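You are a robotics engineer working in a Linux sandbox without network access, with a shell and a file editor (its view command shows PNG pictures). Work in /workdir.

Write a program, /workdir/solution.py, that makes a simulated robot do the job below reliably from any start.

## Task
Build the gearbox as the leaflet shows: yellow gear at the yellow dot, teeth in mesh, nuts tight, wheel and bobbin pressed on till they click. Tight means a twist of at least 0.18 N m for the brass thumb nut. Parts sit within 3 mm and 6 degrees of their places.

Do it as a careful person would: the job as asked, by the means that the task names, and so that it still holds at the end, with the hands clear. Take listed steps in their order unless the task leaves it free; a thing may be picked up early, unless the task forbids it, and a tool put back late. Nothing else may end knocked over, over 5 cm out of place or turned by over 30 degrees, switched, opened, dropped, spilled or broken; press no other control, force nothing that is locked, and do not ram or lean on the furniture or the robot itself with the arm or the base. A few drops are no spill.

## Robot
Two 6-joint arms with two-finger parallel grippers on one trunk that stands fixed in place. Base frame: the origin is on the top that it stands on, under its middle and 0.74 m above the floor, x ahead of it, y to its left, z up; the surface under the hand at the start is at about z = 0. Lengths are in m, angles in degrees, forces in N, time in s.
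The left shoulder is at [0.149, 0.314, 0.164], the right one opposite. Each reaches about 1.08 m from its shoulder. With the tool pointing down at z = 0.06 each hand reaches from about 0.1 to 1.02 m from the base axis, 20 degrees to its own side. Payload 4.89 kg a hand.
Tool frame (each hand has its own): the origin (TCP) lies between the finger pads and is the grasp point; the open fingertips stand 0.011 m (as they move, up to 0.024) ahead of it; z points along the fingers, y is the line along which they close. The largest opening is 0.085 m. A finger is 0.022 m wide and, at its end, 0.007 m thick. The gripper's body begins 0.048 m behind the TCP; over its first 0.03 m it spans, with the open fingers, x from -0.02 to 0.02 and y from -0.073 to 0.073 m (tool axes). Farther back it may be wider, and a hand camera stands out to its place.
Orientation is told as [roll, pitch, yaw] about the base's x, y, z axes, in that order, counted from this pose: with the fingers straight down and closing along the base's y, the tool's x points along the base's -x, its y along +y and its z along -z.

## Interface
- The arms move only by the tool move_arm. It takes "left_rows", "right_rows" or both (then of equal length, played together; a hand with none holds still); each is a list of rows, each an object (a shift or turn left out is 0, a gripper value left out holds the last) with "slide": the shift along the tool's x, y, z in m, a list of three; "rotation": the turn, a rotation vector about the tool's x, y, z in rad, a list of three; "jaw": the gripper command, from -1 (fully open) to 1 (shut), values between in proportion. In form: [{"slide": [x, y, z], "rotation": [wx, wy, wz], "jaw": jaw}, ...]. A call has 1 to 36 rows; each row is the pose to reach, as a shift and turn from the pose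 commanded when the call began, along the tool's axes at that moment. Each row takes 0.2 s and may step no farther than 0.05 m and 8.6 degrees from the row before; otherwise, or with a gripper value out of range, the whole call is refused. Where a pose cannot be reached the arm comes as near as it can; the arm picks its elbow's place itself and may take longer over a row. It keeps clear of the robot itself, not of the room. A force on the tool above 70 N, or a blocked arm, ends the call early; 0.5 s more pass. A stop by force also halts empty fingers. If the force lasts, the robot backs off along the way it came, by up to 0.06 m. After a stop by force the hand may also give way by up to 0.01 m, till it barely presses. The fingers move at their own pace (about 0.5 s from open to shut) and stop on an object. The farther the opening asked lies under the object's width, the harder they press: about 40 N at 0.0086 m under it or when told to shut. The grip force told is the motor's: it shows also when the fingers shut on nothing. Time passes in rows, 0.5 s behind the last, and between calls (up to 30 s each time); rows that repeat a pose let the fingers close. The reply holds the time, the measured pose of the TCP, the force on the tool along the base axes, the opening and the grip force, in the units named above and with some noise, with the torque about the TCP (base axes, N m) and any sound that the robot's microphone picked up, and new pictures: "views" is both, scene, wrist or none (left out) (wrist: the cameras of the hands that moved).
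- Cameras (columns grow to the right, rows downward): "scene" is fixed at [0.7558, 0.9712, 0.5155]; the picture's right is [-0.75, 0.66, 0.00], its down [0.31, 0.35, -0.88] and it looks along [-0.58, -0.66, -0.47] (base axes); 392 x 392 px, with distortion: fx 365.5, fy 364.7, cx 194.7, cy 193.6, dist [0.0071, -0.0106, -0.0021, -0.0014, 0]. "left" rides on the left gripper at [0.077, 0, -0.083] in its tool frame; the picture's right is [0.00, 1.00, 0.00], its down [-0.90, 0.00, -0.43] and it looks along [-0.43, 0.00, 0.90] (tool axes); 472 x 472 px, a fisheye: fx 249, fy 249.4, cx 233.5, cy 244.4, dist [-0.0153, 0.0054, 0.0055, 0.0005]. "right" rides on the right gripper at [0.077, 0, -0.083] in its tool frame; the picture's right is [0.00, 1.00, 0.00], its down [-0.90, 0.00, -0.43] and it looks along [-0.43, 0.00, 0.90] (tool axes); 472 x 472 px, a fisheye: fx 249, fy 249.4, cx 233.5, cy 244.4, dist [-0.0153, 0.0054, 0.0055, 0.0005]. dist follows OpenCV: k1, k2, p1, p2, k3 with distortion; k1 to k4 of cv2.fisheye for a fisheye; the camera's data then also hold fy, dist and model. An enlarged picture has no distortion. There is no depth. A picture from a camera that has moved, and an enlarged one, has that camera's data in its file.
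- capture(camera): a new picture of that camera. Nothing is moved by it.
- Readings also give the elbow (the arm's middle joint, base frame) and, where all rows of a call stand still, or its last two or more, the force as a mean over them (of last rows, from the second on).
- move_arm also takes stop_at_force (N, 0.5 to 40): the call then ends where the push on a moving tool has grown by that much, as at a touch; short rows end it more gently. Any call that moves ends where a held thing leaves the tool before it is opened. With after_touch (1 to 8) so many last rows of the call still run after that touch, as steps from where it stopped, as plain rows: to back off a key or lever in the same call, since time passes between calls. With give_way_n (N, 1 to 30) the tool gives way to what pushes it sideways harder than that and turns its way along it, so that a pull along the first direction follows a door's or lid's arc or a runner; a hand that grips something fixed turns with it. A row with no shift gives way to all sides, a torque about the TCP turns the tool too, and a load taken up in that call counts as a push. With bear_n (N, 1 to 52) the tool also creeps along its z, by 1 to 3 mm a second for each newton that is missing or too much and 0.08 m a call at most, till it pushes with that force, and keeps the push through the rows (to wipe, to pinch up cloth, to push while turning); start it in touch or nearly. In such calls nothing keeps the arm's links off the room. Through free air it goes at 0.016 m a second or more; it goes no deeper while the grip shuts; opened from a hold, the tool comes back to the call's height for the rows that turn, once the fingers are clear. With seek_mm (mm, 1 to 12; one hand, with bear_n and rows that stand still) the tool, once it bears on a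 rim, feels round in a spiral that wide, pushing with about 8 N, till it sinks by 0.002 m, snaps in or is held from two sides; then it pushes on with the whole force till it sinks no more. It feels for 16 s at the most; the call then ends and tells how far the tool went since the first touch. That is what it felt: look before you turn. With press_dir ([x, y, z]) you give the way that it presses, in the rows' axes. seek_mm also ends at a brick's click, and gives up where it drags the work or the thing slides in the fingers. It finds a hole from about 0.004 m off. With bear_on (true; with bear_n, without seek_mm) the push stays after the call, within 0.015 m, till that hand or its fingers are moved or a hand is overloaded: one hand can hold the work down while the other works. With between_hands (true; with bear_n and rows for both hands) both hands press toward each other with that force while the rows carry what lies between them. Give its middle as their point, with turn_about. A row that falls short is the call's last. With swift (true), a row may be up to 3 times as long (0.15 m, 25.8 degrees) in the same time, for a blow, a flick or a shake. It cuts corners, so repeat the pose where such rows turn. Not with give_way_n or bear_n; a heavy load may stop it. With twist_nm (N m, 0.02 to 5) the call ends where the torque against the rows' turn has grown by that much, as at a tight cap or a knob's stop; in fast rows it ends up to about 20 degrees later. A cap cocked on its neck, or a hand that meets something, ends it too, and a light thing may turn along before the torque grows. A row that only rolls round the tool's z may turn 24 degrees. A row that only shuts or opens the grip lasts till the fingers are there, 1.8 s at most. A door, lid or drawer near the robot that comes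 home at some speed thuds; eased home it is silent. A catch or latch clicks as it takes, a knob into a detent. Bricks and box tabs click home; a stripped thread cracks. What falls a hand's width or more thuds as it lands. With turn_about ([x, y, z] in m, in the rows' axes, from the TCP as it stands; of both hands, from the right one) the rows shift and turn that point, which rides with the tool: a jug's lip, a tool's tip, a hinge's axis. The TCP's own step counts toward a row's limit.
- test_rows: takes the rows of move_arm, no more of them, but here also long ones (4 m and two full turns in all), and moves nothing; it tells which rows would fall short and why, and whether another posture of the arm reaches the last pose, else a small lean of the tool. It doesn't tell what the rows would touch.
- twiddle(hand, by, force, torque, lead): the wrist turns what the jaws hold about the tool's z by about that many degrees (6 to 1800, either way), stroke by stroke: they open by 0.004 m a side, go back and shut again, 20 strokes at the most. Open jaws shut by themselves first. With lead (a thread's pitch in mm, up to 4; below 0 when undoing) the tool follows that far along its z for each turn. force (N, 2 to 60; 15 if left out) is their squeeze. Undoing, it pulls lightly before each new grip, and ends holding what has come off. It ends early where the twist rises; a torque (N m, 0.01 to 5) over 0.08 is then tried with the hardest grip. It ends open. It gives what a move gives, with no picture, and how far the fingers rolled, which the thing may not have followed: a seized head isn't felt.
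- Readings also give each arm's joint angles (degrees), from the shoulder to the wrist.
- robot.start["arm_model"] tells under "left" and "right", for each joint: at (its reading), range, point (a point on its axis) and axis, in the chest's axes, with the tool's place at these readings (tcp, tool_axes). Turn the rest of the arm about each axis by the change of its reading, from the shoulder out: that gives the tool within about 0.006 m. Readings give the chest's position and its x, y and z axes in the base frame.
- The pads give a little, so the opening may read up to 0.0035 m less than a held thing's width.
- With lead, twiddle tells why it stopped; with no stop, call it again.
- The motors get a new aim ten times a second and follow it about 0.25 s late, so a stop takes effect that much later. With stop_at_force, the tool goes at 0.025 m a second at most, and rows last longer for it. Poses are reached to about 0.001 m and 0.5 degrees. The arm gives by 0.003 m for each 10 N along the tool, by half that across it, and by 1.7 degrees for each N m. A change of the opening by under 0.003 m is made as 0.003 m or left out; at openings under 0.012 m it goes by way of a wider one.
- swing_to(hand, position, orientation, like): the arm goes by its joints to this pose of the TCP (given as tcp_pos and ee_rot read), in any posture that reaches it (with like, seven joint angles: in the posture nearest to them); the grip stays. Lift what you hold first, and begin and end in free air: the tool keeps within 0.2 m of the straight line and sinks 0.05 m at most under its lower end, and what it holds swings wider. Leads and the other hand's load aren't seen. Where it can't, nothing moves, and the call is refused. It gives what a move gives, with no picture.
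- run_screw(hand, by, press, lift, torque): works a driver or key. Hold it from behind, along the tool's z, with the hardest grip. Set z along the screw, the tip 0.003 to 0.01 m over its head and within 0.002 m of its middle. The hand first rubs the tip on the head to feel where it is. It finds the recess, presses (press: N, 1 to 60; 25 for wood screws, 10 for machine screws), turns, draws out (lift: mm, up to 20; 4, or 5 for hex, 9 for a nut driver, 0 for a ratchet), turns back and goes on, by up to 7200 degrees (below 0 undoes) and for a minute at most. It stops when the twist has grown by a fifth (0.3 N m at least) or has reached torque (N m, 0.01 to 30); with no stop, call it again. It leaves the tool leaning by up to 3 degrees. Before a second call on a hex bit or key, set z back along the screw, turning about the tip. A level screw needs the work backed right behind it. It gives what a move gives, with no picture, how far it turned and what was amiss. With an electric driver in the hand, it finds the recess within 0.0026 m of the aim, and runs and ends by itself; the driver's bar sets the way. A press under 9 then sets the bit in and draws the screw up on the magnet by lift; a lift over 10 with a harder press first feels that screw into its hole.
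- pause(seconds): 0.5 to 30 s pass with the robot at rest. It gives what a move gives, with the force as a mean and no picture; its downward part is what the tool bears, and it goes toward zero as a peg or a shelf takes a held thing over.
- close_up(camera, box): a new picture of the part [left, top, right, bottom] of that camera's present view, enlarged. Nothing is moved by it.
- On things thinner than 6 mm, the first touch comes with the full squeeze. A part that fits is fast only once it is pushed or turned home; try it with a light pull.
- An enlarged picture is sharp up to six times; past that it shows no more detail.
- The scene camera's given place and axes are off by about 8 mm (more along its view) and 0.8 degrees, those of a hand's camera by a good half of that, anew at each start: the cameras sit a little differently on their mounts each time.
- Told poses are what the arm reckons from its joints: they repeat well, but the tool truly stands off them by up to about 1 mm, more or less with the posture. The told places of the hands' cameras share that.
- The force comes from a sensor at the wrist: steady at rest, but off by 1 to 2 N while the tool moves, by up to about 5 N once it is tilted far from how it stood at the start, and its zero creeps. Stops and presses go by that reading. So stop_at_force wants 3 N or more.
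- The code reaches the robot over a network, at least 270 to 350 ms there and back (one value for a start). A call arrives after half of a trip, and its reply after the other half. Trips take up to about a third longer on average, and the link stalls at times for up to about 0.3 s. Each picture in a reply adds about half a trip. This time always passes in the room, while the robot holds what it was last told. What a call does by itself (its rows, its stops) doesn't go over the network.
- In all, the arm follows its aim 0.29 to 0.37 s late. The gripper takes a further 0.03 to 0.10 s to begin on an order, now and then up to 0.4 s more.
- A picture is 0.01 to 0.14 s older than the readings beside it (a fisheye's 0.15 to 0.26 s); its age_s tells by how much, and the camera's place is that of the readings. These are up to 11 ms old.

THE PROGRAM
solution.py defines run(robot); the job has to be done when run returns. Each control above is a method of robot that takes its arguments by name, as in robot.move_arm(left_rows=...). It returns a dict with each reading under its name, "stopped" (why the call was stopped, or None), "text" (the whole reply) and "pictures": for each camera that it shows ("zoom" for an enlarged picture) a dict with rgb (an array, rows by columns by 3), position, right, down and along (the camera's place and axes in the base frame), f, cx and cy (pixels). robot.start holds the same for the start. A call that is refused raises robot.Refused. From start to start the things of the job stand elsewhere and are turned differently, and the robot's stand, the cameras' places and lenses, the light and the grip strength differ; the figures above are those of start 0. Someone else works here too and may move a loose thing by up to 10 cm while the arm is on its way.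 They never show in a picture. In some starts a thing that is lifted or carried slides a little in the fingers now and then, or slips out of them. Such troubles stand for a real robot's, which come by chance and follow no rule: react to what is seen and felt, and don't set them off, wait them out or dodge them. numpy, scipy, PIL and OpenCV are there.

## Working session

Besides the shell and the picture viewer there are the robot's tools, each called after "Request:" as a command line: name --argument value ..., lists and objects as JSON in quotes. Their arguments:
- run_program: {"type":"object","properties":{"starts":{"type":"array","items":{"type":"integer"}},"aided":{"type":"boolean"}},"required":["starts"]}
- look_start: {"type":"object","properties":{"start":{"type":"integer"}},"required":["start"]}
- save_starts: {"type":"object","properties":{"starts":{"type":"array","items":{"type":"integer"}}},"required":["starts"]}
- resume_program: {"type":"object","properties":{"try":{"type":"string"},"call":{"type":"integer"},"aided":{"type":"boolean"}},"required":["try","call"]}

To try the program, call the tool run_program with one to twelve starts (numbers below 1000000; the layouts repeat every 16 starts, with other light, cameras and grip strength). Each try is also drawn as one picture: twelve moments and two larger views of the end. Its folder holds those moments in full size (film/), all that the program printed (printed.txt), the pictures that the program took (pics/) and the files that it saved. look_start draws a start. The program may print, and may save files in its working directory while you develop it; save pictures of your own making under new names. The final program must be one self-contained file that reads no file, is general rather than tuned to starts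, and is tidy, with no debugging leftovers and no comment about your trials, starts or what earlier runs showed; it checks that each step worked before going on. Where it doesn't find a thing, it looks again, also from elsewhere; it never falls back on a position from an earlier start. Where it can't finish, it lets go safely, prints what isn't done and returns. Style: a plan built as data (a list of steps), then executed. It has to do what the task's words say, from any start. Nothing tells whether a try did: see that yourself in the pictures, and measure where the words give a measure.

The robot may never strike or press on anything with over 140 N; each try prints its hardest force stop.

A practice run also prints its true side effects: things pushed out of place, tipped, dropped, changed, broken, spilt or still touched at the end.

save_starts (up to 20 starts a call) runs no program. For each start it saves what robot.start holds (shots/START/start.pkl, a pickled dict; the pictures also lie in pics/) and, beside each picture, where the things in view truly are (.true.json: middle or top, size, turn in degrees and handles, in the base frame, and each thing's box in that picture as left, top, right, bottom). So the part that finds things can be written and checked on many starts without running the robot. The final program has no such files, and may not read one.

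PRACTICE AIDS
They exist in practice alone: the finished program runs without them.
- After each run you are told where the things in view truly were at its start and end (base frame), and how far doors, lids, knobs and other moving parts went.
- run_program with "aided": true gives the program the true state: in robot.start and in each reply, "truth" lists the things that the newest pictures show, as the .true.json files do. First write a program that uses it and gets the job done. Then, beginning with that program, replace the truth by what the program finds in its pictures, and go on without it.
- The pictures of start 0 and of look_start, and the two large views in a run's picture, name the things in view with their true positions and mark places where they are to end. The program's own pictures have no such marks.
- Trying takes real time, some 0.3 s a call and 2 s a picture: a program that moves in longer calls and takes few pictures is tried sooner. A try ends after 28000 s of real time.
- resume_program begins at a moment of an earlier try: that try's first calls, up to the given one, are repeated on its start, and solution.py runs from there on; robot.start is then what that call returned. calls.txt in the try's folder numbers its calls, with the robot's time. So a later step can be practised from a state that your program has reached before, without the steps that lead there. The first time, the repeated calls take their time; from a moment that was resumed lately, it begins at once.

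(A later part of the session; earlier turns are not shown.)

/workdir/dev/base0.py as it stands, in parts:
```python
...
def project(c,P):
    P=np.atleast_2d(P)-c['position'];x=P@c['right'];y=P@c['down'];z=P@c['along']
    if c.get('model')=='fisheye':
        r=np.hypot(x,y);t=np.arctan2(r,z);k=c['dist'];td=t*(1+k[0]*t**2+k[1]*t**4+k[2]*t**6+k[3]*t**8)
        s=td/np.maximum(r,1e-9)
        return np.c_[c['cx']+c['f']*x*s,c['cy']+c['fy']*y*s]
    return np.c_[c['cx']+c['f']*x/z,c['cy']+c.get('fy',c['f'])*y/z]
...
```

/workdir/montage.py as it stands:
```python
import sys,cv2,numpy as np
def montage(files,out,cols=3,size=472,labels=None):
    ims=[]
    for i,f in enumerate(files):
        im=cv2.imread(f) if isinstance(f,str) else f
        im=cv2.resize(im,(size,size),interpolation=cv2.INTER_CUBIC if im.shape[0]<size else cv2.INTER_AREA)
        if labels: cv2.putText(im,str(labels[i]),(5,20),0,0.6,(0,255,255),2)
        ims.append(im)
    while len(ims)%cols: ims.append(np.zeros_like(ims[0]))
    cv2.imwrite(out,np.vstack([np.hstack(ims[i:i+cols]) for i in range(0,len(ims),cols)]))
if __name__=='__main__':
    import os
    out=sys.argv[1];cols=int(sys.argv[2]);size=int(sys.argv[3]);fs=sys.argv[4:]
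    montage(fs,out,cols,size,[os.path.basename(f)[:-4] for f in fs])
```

View /workdir/pics/a.png

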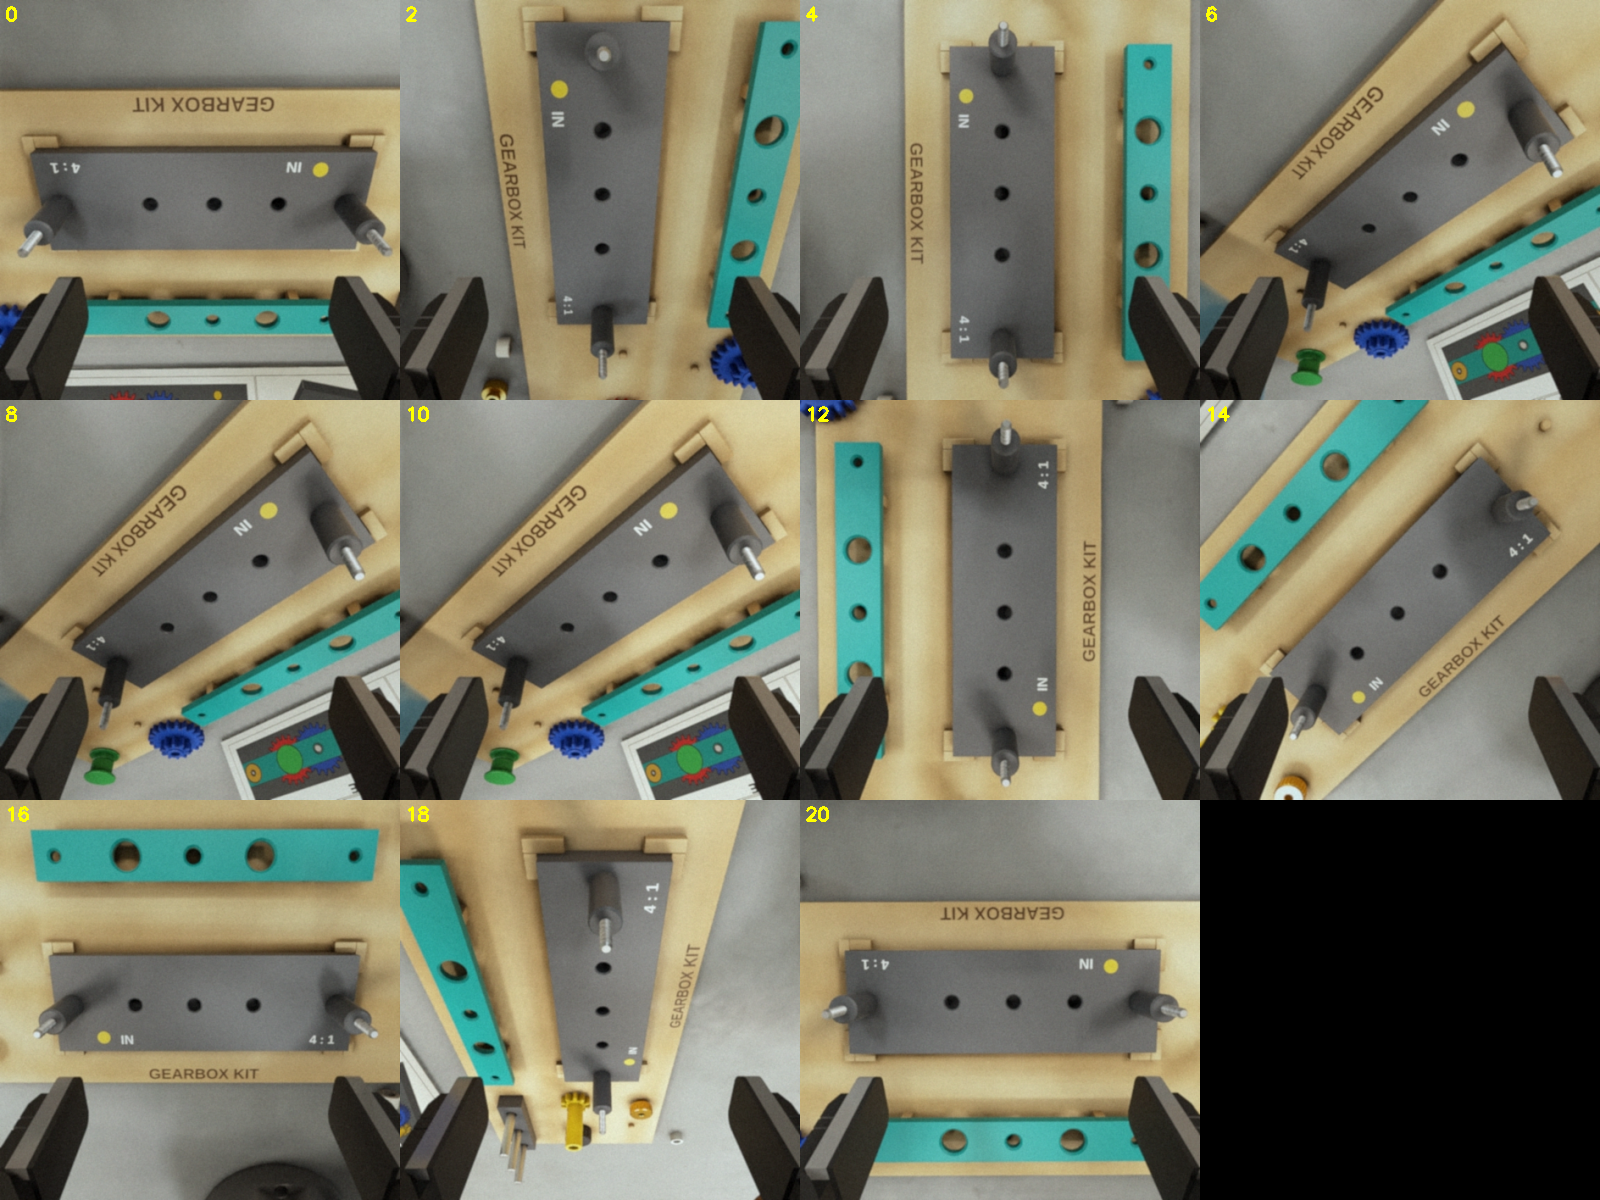

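View /workdir/pics/b.png

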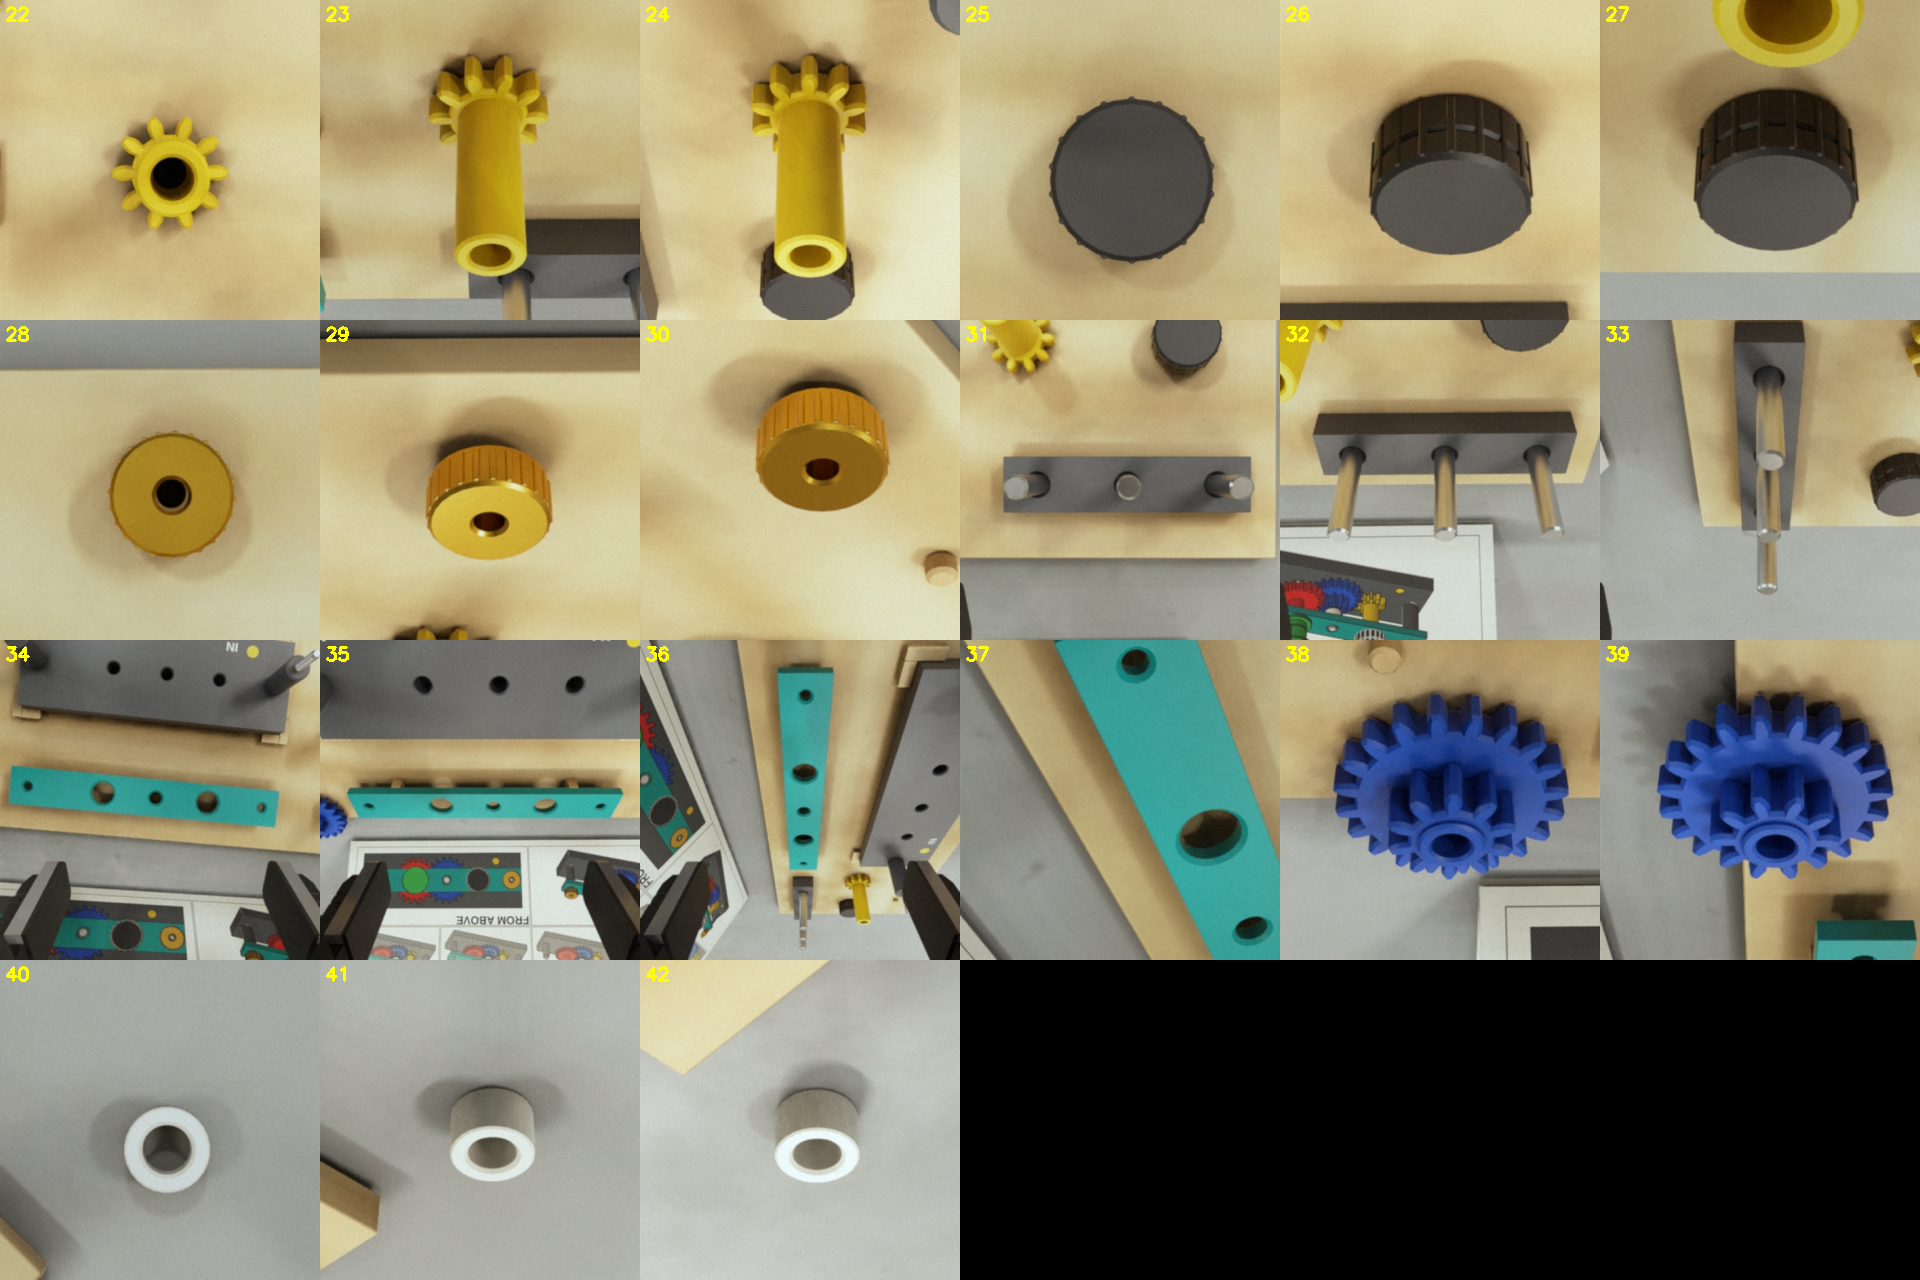

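```bash
cd /workdir; grep '^go' runs/005_start13/printed.txt | awk '{ if ($0 !~ /None/) print }' | cut -c1-420; grep '^go' runs/005_start13/printed.txt | sed -n '6,7p;25,30p' | cut -c1-200;python3 - <<'E'
import pickle
L=pickle.load(open('runs/005_start13/log.pkl','rb'))
print(L[8][1]['text'][:600])
E
```

```text
go left [0.2571 0.2967 0.1637] err mm [25.4 64.9 -3.4] deg [-11.66  11.34 -88.02] None [-37.8, -46.9, 0.0, 143.4, 87.3, 78.4, -127.2] 27.3
go left [0.2647 0.2782 0.1637] err mm [17.8 83.4 -3.4] deg [ -17.42    6.94 -132.64] None [-37.8, -46.9, 0.0, 143.4, 87.3, 78.4, -127.3] 30.6
go left [0.3807 0.1993 0.1623] err mm [ 6.8  9.7 -0.6] deg [0.09 2.66 6.02] None [19.0, 1.8, 0.0, 113.8, 95.3, 99.8, -18.2] 119.7
go left [0.3049 0.2751 0.1442] err mm [-0.1 -0.8 -0.3] deg [-0.26 -0.1   0.09] None [-18.3, -52.4, 0.0, 153.0, 110.6, 70.4, -61.6] 123.7
go left [0.3049 0.1699 0.1442] err mm [0.2 0.6 0.4] deg [-0.  0. -0.] None [38.3, -12.5, 0.0, 135.7, 126.0, 111.9, 82.7] 129.1
go left [0.2826 0.0584 0.1293] err mm [17.1 83.6 11.2] deg [-1.78 27.39 69.08] None [36.9, -9.8, 0.0, 131.4, 120.9, 103.3, 59.5] 132.5
go left [0.2222 0.1188 0.1209] err mm [-0.3  0.1  0. ] deg [-0.   0.1  0. ] None [36.0, -26.0, 0.0, 153.4, 149.3, 86.6, -8.4] 137.2
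go left [0.2222 0.0448 0.1209] err mm [ 0.3  0.1 -0.4] deg [-0.04  0.2  -0.09] None [60.2, 2.1, 0.0, 124.5, 120.6, 111.5, 106.2] 142.5
time: 28.6
left_tcp_pos: [0.2825, 0.3616, 0.1603]
left_ee_rot: [-0.4, -14.8, -88.5]
left_force: [0.0, 0.2, -0.3]
left_mean force: [0.1, 0.13, -0.26]
left_wrist_torque: [-0.06, -0.01, 0.0]
left_finger_gap: 0.0851
left_finger_force: 0.1
left_joint angles: [-37.8, -46.9, 0.0, 143.4, 87.3, 78.4, -127.3]
left_elbow: [-0.181, 0.2241, 0.4539]
right_tcp_pos: [0.3849, 0.0497, 0.3233]
right_ee_rot: [0.0, 0.0, 0.1]
right_force: [-0.1, 0.0, 0.3]
right_mean force: [-0.06, 0.1, 0.06]
right_wrist_torque: [-0.01, 0.0, 0.0]
right_finger_gap: 0.0851
right_finger_force: 0.0
right_joint angles: [41.8, 8.6, 0.0, 8
```

```bash
cd /workdir; cat > dev/meas.py <<'E'
import numpy as np,cv2,pickle
from scipy.spatial.transform import Rotation as Rot
from scipy.optimize import least_squares
from scipy.ndimage import map_coordinates
def campose(c,m):
    R=np.c_[c['right'],c['down'],c['along']];u,_,v=np.linalg.svd(R);R=u@v
    return np.array(c['position'])*1000+R@m[:3],R@Rot.from_rotvec(np.radians(m[3:6])).as_matrix()
def proj(c,m,P):
    p,R=campose(c,m);Q=(np.atleast_2d(P)-p)@R
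    return np.c_[c['cx']+c['f']*Q[:,0]/Q[:,2],c['cy']+c['f']*Q[:,1]/Q[:,2]]
def samp(img,uv):
    return cv2.remap(img,uv[...,0].astype('f4'),uv[...,1].astype('f4'),cv2.INTER_CUBIC,borderMode=cv2.BORDER_REPLICATE)
def rect(c,m,o,ex,ey,half,res=.1):
    a=np.arange(-half[0],half[0]+1e-6,res);b=np.arange(-half[1],half[1]+1e-6,res)
    P=np.array(o)+a[None,:,None]*np.array(ex)-b[:,None,None]*np.array(ey)
    return samp(c['rgb'],proj(c,m,P.reshape(-1,3)).reshape(len(b),len(a),2))
def edges(c,uv,n,k):
    img=c.setdefault('fl',cv2.GaussianBlur(c['rgb'].astype('f4'),(0,0),.8))
    s=np.arange(-k,k+.01,.25)
    S=samp(img,uv[:,None]+n[:,None]*s[None,:,None]);g=np.linalg.norm(S[:,4:]-S[:,:-4],axis=2);s=s[2:-2]
    i=np.clip(g.argmax(1),1,g.shape[1]-2);r=np.arange(len(g))
    a,b,d=g[r,i-1],g[r,i],g[r,i+1]
    off=s[i]+.25*np.clip(.5*(a-d)/np.minimum(a-2*b+d,-1e-6),-1,1)
    ok=(b>8)&(uv.min(1)>5)&(uv.max(1)<466)
    return uv+n*off[:,None],ok
def circ(x,y,z,r,n=24):
    t=np.arange(n)*2*np.pi/n
    return np.c_[x+r*np.cos(t),y+r*np.sin(t),z+0*t],np.c_[-np.sin(t),np.cos(t),0*t]
def line(a,b,n=20):
    a=np.array(a,float);b=np.array(b,float);t=np.linspace(0,1,n)[:,None]
    return a+t*(b-a),np.tile((b-a)/np.linalg.norm(b-a),(n,1))
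E
cat > dev/cal1.py <<'E'
from meas import *
import sys;sys.path.insert(0,'.')
from montage import montage
L=pickle.load(open('runs/005_start13/log.pkl','rb'))
V=[p['zoom'] for t,r,p in L if t=='basez'];V2=[p['zoom'] for t,r,p in L if t=='base']
a=np.radians(-135);ex=np.array([np.cos(a),np.sin(a),0]);ey=np.array([-np.sin(a),np.cos(a),0])
o=np.array([283,297,30.])
# coarse: dark blobs near the predicted holes
obs=[]
for c in V:
    g=cv2.GaussianBlur(c['rgb'].astype('f4').mean(2),(0,0),1.2);row=[]
    for x in(-45,0,45):
        u,v=proj(c,np.zeros(6),o+x*ex)[0].round().astype(int)
        u0,v0=max(u-45,0),max(v-45,0);w=g[v0:v+45,u0:u+45]
        vv,uu=np.unravel_index(cv2.GaussianBlur(w,(0,0),5).argmin(),w.shape)
        msk=(w<.5*(np.median(w)+w.min())).astype('u1');n,lab=cv2.connectedComponents(msk)
        ys,xs=np.nonzero(lab==lab[vv,uu]);row.append((xs.mean()+u0,ys.mean()+v0))
    obs.append(row)
obs=np.array(obs)
def res(x):
    a=np.radians(x[9]);e=np.array([np.cos(a),np.sin(a),0])
    return np.concatenate([(proj(c,x[:6],x[6:9]+np.outer([-1,0,1],e*x[10]))-ob).ravel() for c,ob in zip(V,obs)])
r=least_squares(res,np.r_[np.zeros(6),o,-135,45],loss='soft_l1');print(r.x.round(2),np.abs(r.fun).reshape(len(V),-1).max(1).round(1))
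m=r.x[:6];np.save('dev/m13.npy',r.x)
ims=[rect(c,m,r.x[6:9],ex,ey,(125,50),.25) for c in (V2[0],V2[2],V2[6],V2[8])]
cv2.imwrite('pics/a.png',np.vstack([np.hstack(ims[:2]),np.hstack(ims[2:])])[:,:,::-1])
E
cd /workdir; PYTHONPATH=dev python3 dev/cal1.py
```

```text
Traceback (most recent call last):
  File "/workdir/dev/cal1.py", line 1, in <module>
    from meas import *
  File "/workdir/dev/meas.py", line 1, in <module>
    import numpy as np,cv2,pickle
ModuleNotFoundError: No module named 'cv2'
```

View /workdir/pics/a.png

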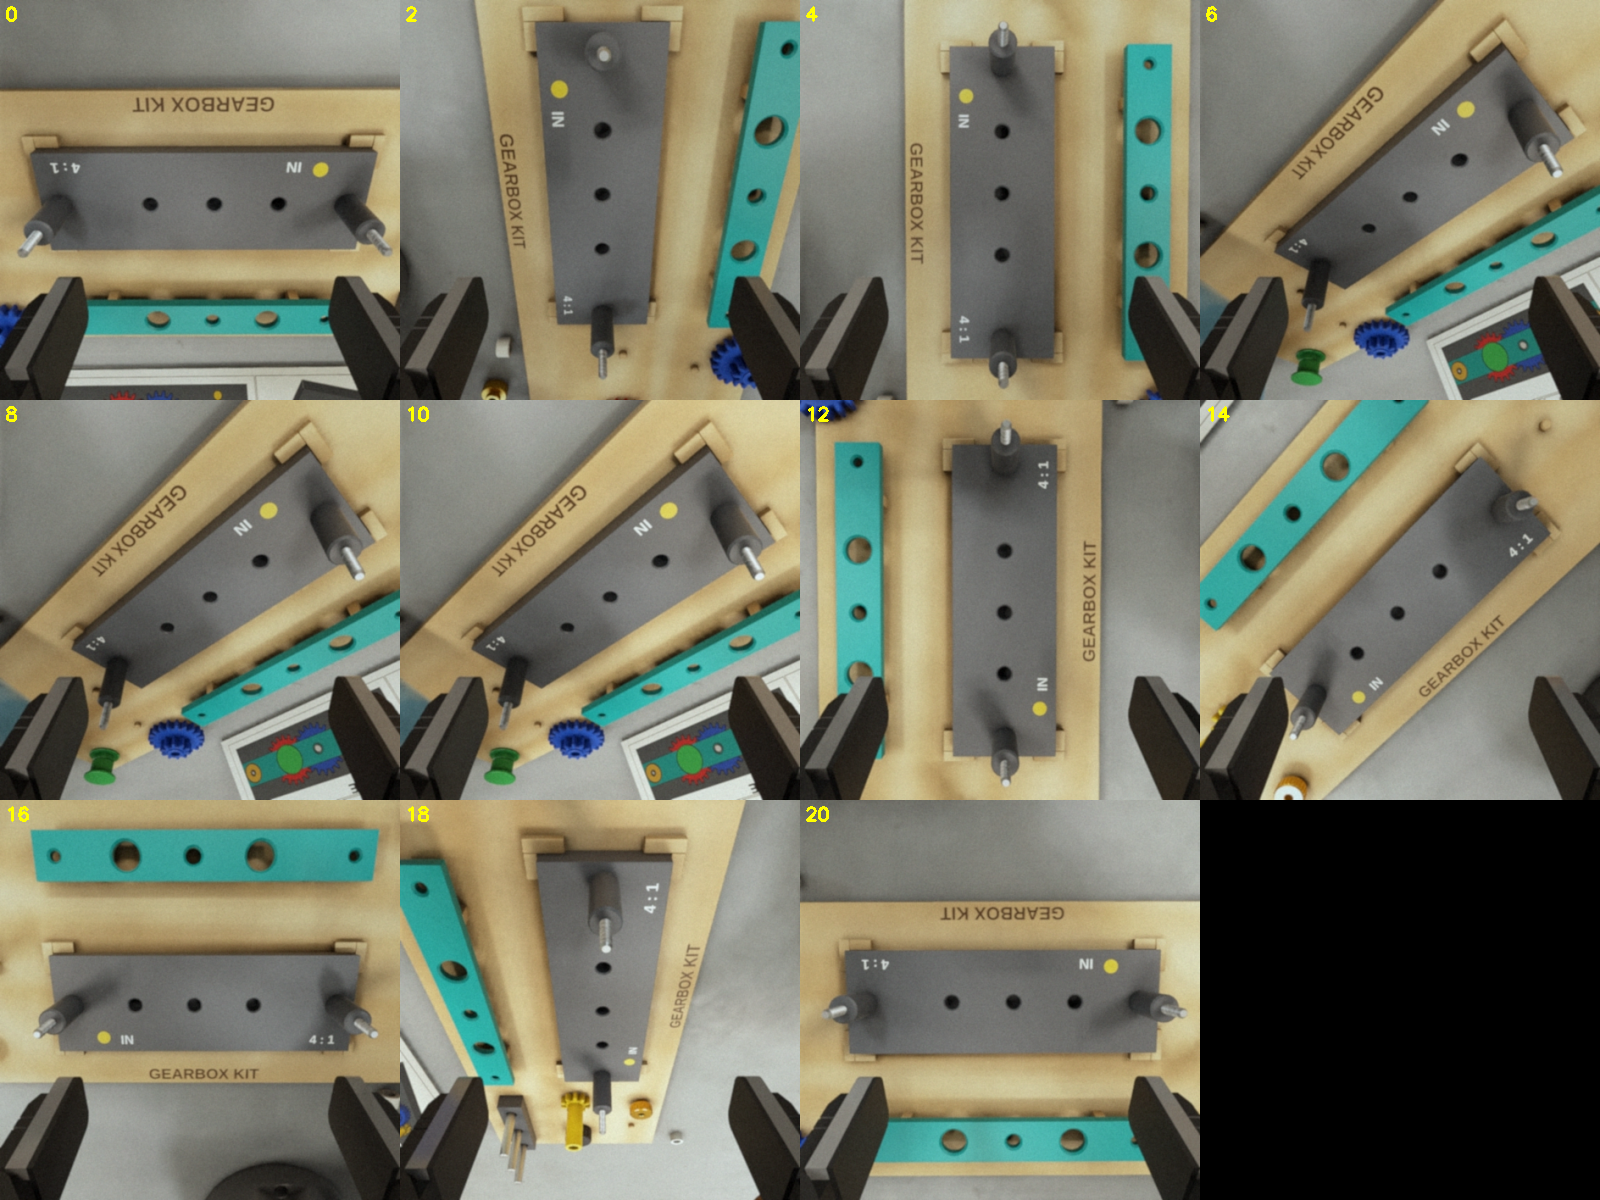

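```bash
cd /workdir; echo $PYTHONPATH; python3 dev/cal1.py
```

```text
[-2.4900e+00 -5.0000e-02  3.5300e+00  5.8000e-01 -1.9000e-01 -1.2400e+00
  2.8779e+02  3.0285e+02  3.0040e+01 -1.3371e+02  4.3800e+01] [5.1 1.1 1.5 0.5 0.7 0.6 2.9 1.5 1.9 2.4 4.2]
```

View /workdir/pics/a.png

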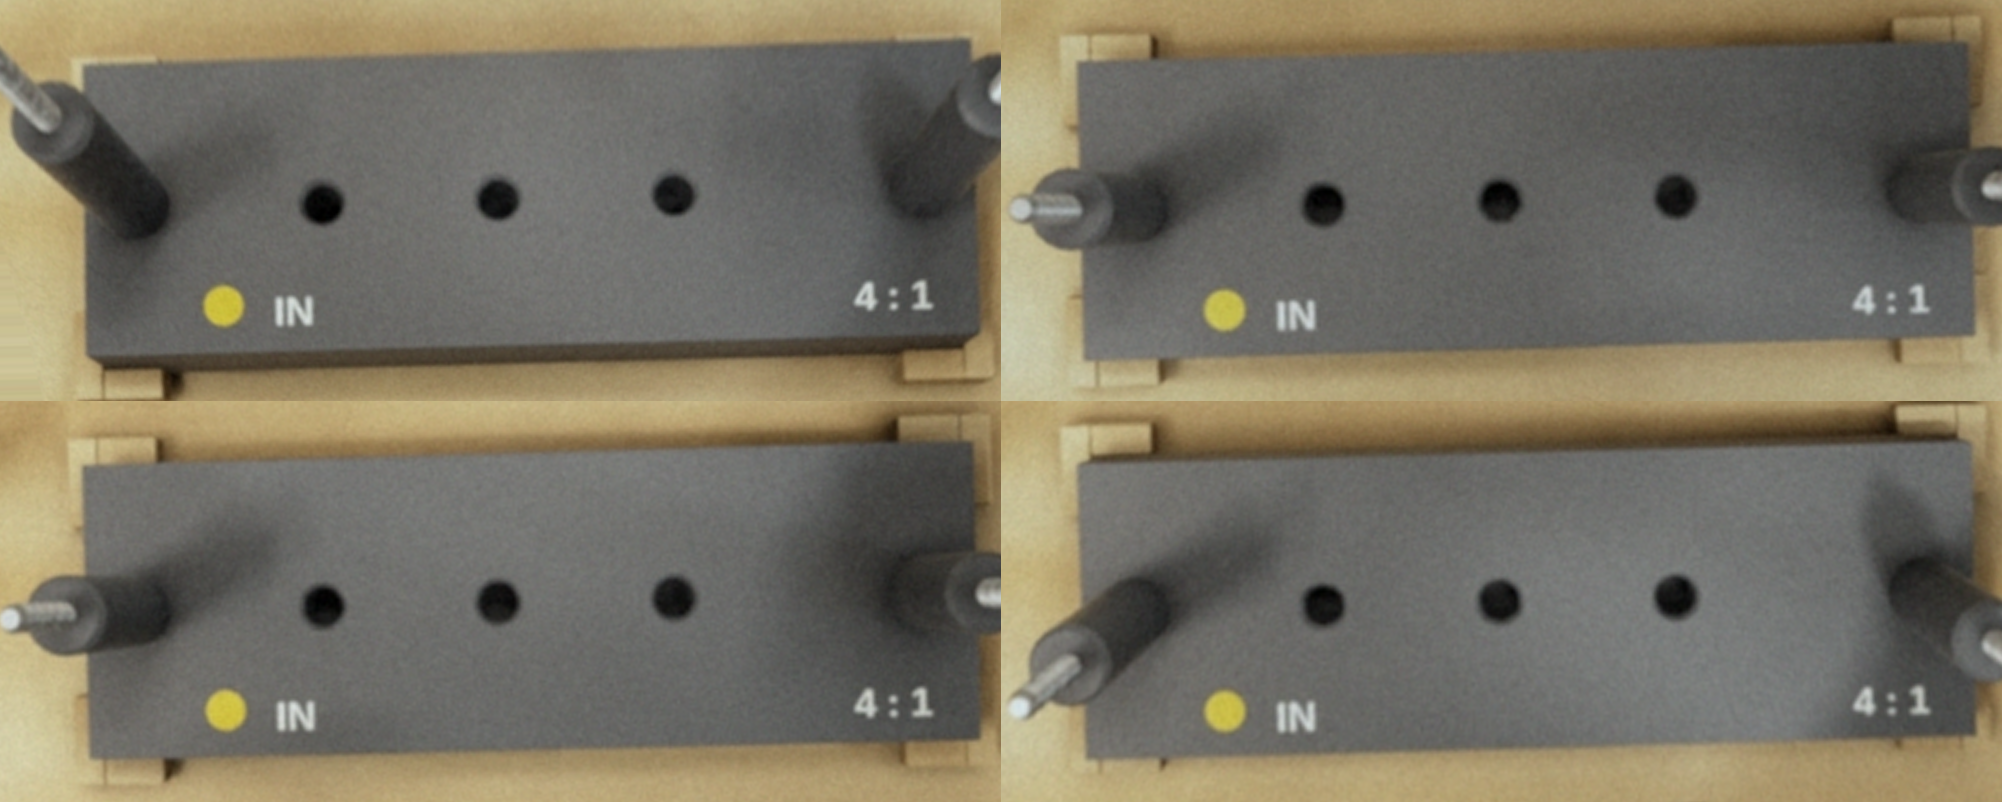

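```bash
cd /workdir; cat > dev/cal2.py <<'E'
from meas import *
np.set_printoptions(suppress=True,linewidth=200)
L=pickle.load(open('runs/005_start13/log.pkl','rb'))
V=[p['zoom'] for i,(t,r,p) in enumerate(L) if t in('base','basez') or i in(34,35,36)]
L4=pickle.load(open('runs/004_start13/log.pkl','rb'))
V+=[r['pictures']['zoom'] for r in L4[7:11]]
names='mx my mz rx ry rz x y z yaw hx pitch hr dx dy dr zh f'.split()
x=np.array([-2.5,0,-1,.58,-.19,0,283,297,30,-135,-8,45,5.2,-78,-26,5,-.5,1.])
def model(x,cam):
    f=[circ(x[10]+k*x[11],0,x[16],x[12]) for k in(-1,0,1)]+[circ(x[13],x[14],0,x[15])]
    a=np.radians(x[9]);R=Rot.from_rotvec([0,0,a]).as_matrix();cl=(cam-x[6:9])@R
    for s in(-1,1):
        if s*cl[1]<38: f.append(line([-85,s*38,0],[85,s*38,0],40))
        if s*cl[0]<114:
            for t in(-1,1):f.append(line([s*114,t*20,0],[s*114,t*35,0],8))
    return np.vstack([a for a,b in f])@R.T+x[6:9],np.vstack([b for a,b in f])@R.T
def pr(c,x,P):
    c=dict(c);c['f']=c['f']*x[17];return proj(c,x[:6],P)
def fit(x,free,ks):
  for k in ks:
    obs=[]
    for c in V:
        cam=campose(c,x[:6])[0];P,T=model(x,cam);uv=pr(c,x,P);t=pr(c,x,P+.1*T)-uv;t/=np.linalg.norm(t,axis=1)[:,None];n=t[:,::-1]*[1,-1]
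        e,ok=edges(c,uv,n,k*c['f']/250);obs.append((c,cam,e,n,ok))
    def res(y,split=False):
        z=x.copy();z[free]=y
        o=[(((pr(c,z,model(z,cam)[0])-e)*n).sum(1)*250/c['f'])[ok] for c,cam,e,n,ok in obs]
        return o if split else np.concatenate(o)
    r=least_squares(res,x[free],loss='cauchy',f_scale=k/4);x=x.copy();x[free]=r.x
  print(dict(zip(names,x.round(3).tolist())));print(np.round([np.median(abs(a)) if len(a) else -1 for a in res(r.x,True)],2))
  return x
x=fit(x,list(range(11)),[6,5,4,3,2])
x=fit(x,list(range(17)),[3,2,1.5,1,1])
np.save('dev/m13.npy',x)
x2=fit(x,list(range(18)),[1,1,1])
a=np.radians(x[9]);ex=np.array([np.cos(a),np.sin(a),0]);ey=np.array([-np.sin(a),np.cos(a),0])
E
python3 dev/cal2.py
```

```text
{'mx': -2.602, 'my': -5.018, 'mz': -2.202, 'rx': -0.487, 'ry': -0.199, 'rz': 0.127, 'x': 282.983, 'y': 298.013, 'z': 30.516, 'yaw': -134.987, 'hx': -7.497, 'pitch': 45.0, 'hr': 5.2, 'dx': -78.0, 'dy': -26.0, 'dr': 5.0, 'zh': -0.5, 'f': 1.0}
[0.16 0.1  0.13 0.12 0.1  0.1  0.2  0.1  0.25 0.09 0.25 0.1  0.15 0.12 0.15 0.09 0.17 0.1  0.15 0.2  0.12 0.28 0.24 0.16 0.31 0.2  0.15 0.1  0.13]
{'mx': -2.609, 'my': -5.027, 'mz': -2.189, 'rx': -0.486, 'ry': -0.2, 'rz': 0.123, 'x': 282.943, 'y': 297.977, 'z': 30.517, 'yaw': -134.96, 'hx': -7.542, 'pitch': 44.963, 'hr': 5.138, 'dx': -78.052, 'dy': -25.841, 'dr': 5.094, 'zh': -0.574, 'f': 1.0}
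[0.13 0.08 0.15 0.11 0.1  0.09 0.19 0.08 0.23 0.07 0.21 0.07 0.11 0.09 0.17 0.08 0.18 0.09 0.15 0.18 0.11 0.27 0.21 0.16 0.28 0.15 0.1  0.07 0.12]
{'mx': -2.62, 'my': -5.037, 'mz': -2.328, 'rx': -0.488, 'ry': -0.197, 'rz': 0.12, 'x': 282.941, 'y': 297.977, 'z': 30.498, 'yaw': -134.954, 'hx': -7.542, 'pitch': 44.965, 'hr': 5.138, 'dx': -78.058, 'dy': -25.833, 'dr': 5.091, 'zh': -0.568, 'f': 1.001}
[0.12 0.09 0.16 0.11 0.1  0.08 0.19 0.08 0.22 0.07 0.22 0.08 0.1  0.09 0.17 0.08 0.18 0.09 0.17 0.18 0.1  0.28 0.2  0.15 0.31 0.16 0.11 0.07 0.12]
```

```bash
cd /workdir; cat >> dev/meas.py <<'E'
def frame(o,deg):
    a=np.radians(deg);Rb=np.array([[np.cos(a),-np.sin(a),0],[np.sin(a),np.cos(a),0],[0,0,1]])
    return lambda x,y,z:np.array(o)+Rb@np.array([x,y,z])
def grid(im,half,res,step=5,lab0=(0,0)):
    im=np.ascontiguousarray(im[:,:,::-1]);ov=im.copy()
    for v in np.arange(-(half[0]//step)*step,half[0]+.1,step):
        u=int(round((v+half[0])/res));cv2.line(ov,(u,0),(u,im.shape[0]),(255,255,255),1);cv2.putText(im,'%d'%(v+lab0[0]),(u+1,10),0,.35,(0,0,255),1)
    for v in np.arange(-(half[1]//step)*step,half[1]+.1,step):
        u=int(round((half[1]-v)/res));cv2.line(ov,(0,u),(im.shape[1],u),(255,255,255),1);cv2.putText(im,'%d'%(v+lab0[1]),(1,u-1),0,.35,(0,0,255),1)
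    return cv2.addWeighted(im,.8,ov,.2,0)
def side(c,m,P,half,res,z0):
    d=np.array(P)-campose(c,m)[0];d[2]=0;d/=np.linalg.norm(d);ex=np.cross(d,[0,0,1])
    return grid(rect(c,m,P,ex,[0,0,1],half,res),half,res,lab0=(0,P[2]-z0))
def top(c,m,P,half,res,deg=-135):
    a=np.radians(deg)
    return grid(rect(c,m,P,[np.cos(a),np.sin(a),0],[-np.sin(a),np.cos(a),0],half,res),half,res)
def fitcirc(V,m,P,r,free=(0,1,2,3),ks=(15,10,6,3,2)):
    x=np.r_[P,r].astype(float);free=list(free)
    for k in ks:
        obs=[]
        for c in V:
            Q,T=circ(*x,n=48);uv=proj(c,m,Q);t=proj(c,m,Q+.1*T)-uv;t/=np.linalg.norm(t,axis=1)[:,None];n=t[:,::-1]*[1,-1]
            obs.append((c,n)+edges(c,uv,n,k))
        def res(y):
            z=x.copy();z[free]=y
            return np.concatenate([((proj(c,m,circ(*z,n=48)[0])-e)*n).sum(1)[ok] for c,n,e,ok in obs])
        r_=least_squares(res,x[free],loss='cauchy',f_scale=k/4);x[free]=r_.x
    return x.round(2),np.median(abs(r_.fun)).round(2)
def hcat(ims):
    h=max(i.shape[0] for i in ims);return np.hstack([np.pad(i,((0,h-i.shape[0]),(0,2),(0,0))) for i in ims])
def vcat(ims):
    w=max(i.shape[1] for i in ims);return np.vstack([np.pad(i,((0,2),(0,w-i.shape[1]),(0,0))) for i in ims])
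E
cat > dev/m3.py <<'E'
from meas import *
np.set_printoptions(suppress=True,linewidth=200)
L=pickle.load(open('runs/005_start13/log.pkl','rb'));Z={i:p.get('zoom') for i,(t,r,p) in enumerate(L)}
x=np.load('dev/m13.npy');m=x[:6];B=frame([x[6],x[7],.5],x[9]);W=frame(B(0,35,0),x[9])
Y=fitcirc([Z[22],Z[23],Z[24]],m,W(-175,-5,73),8.5);print('yellow',Y)
H=fitcirc([Z[25],Z[26],Z[27]],m,W(-260,-5,32),16);print('wheel',H)
N=fitcirc([Z[28],Z[29],Z[30]],m,W(-187,-81,30),12);print('nut',N)
S=fitcirc([Z[40],Z[41],Z[42]],m,W(-310,-146,12),8.7,ks=(20,15,10,6,3,2));print('spacer',S)
print('sp in',fitcirc([Z[40],Z[41],Z[42]],m,S[0][:3],5.5,ks=(6,3,2)),fitcirc([Z[40]],m,S[0][:3],6.3,(3,),ks=(3,2)),fitcirc([Z[40]],m,S[0][:3],5.2,(3,),ks=(3,2)))
U=fitcirc([Z[38],Z[39]],m,W(169,101,40),8.5);print('blue',U)
r1=hcat([top(Z[22],m,np.r_[Y[0][:2],24],(20,20),.09),side(Z[23],m,np.r_[Y[0][:2],44.5],(20,45),.11,14.5),side(Z[26],m,np.r_[H[0][:2],24.5],(20,30),.1,14.5),side(Z[29],m,np.r_[N[0][:2],24.5],(15,25),.08,14.5),side(Z[41],m,np.r_[S[0][:2],5.5],(12,20),.08,.5)])
r2=hcat([side(Z[38],m,np.r_[U[0][:2],29.5],(35,45),.11,14.5),side(Z[32],m,W(-230,70,49.5),(60,45),.15,14.5),side(Z[0],m,B(-100,0,60),(20,40),.12,30.5),side(Z[18],m,B(100,0,60),(20,40),.12,30.5)])
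cv2.imwrite('pics/a.png',vcat([r1,r2]))
E
python3 dev/m3.py
```

```text
yellow (array([428.04, 400.44,  73.05,   9.04]), np.float64(0.41))
wheel (array([488.25, 460.43,  31.68,  16.98]), np.float64(0.69))
nut (array([382.12, 463.05,  29.97,  12.98]), np.float64(0.54))
spacer (array([423.16, 595.79,  12.58,   9.01]), np.float64(0.51))
sp in (array([423.15, 595.83,  12.16,   5.2 ]), np.float64(0.57)) (array([423.16, 595.79,  12.58,   6.06]), np.float64(0.33)) (array([423.16, 595.79,  12.58,   5.17]), np.float64(0.37))
blue (array([260.77,  81.07,  41.24,   8.06]), np.float64(1.1))
```

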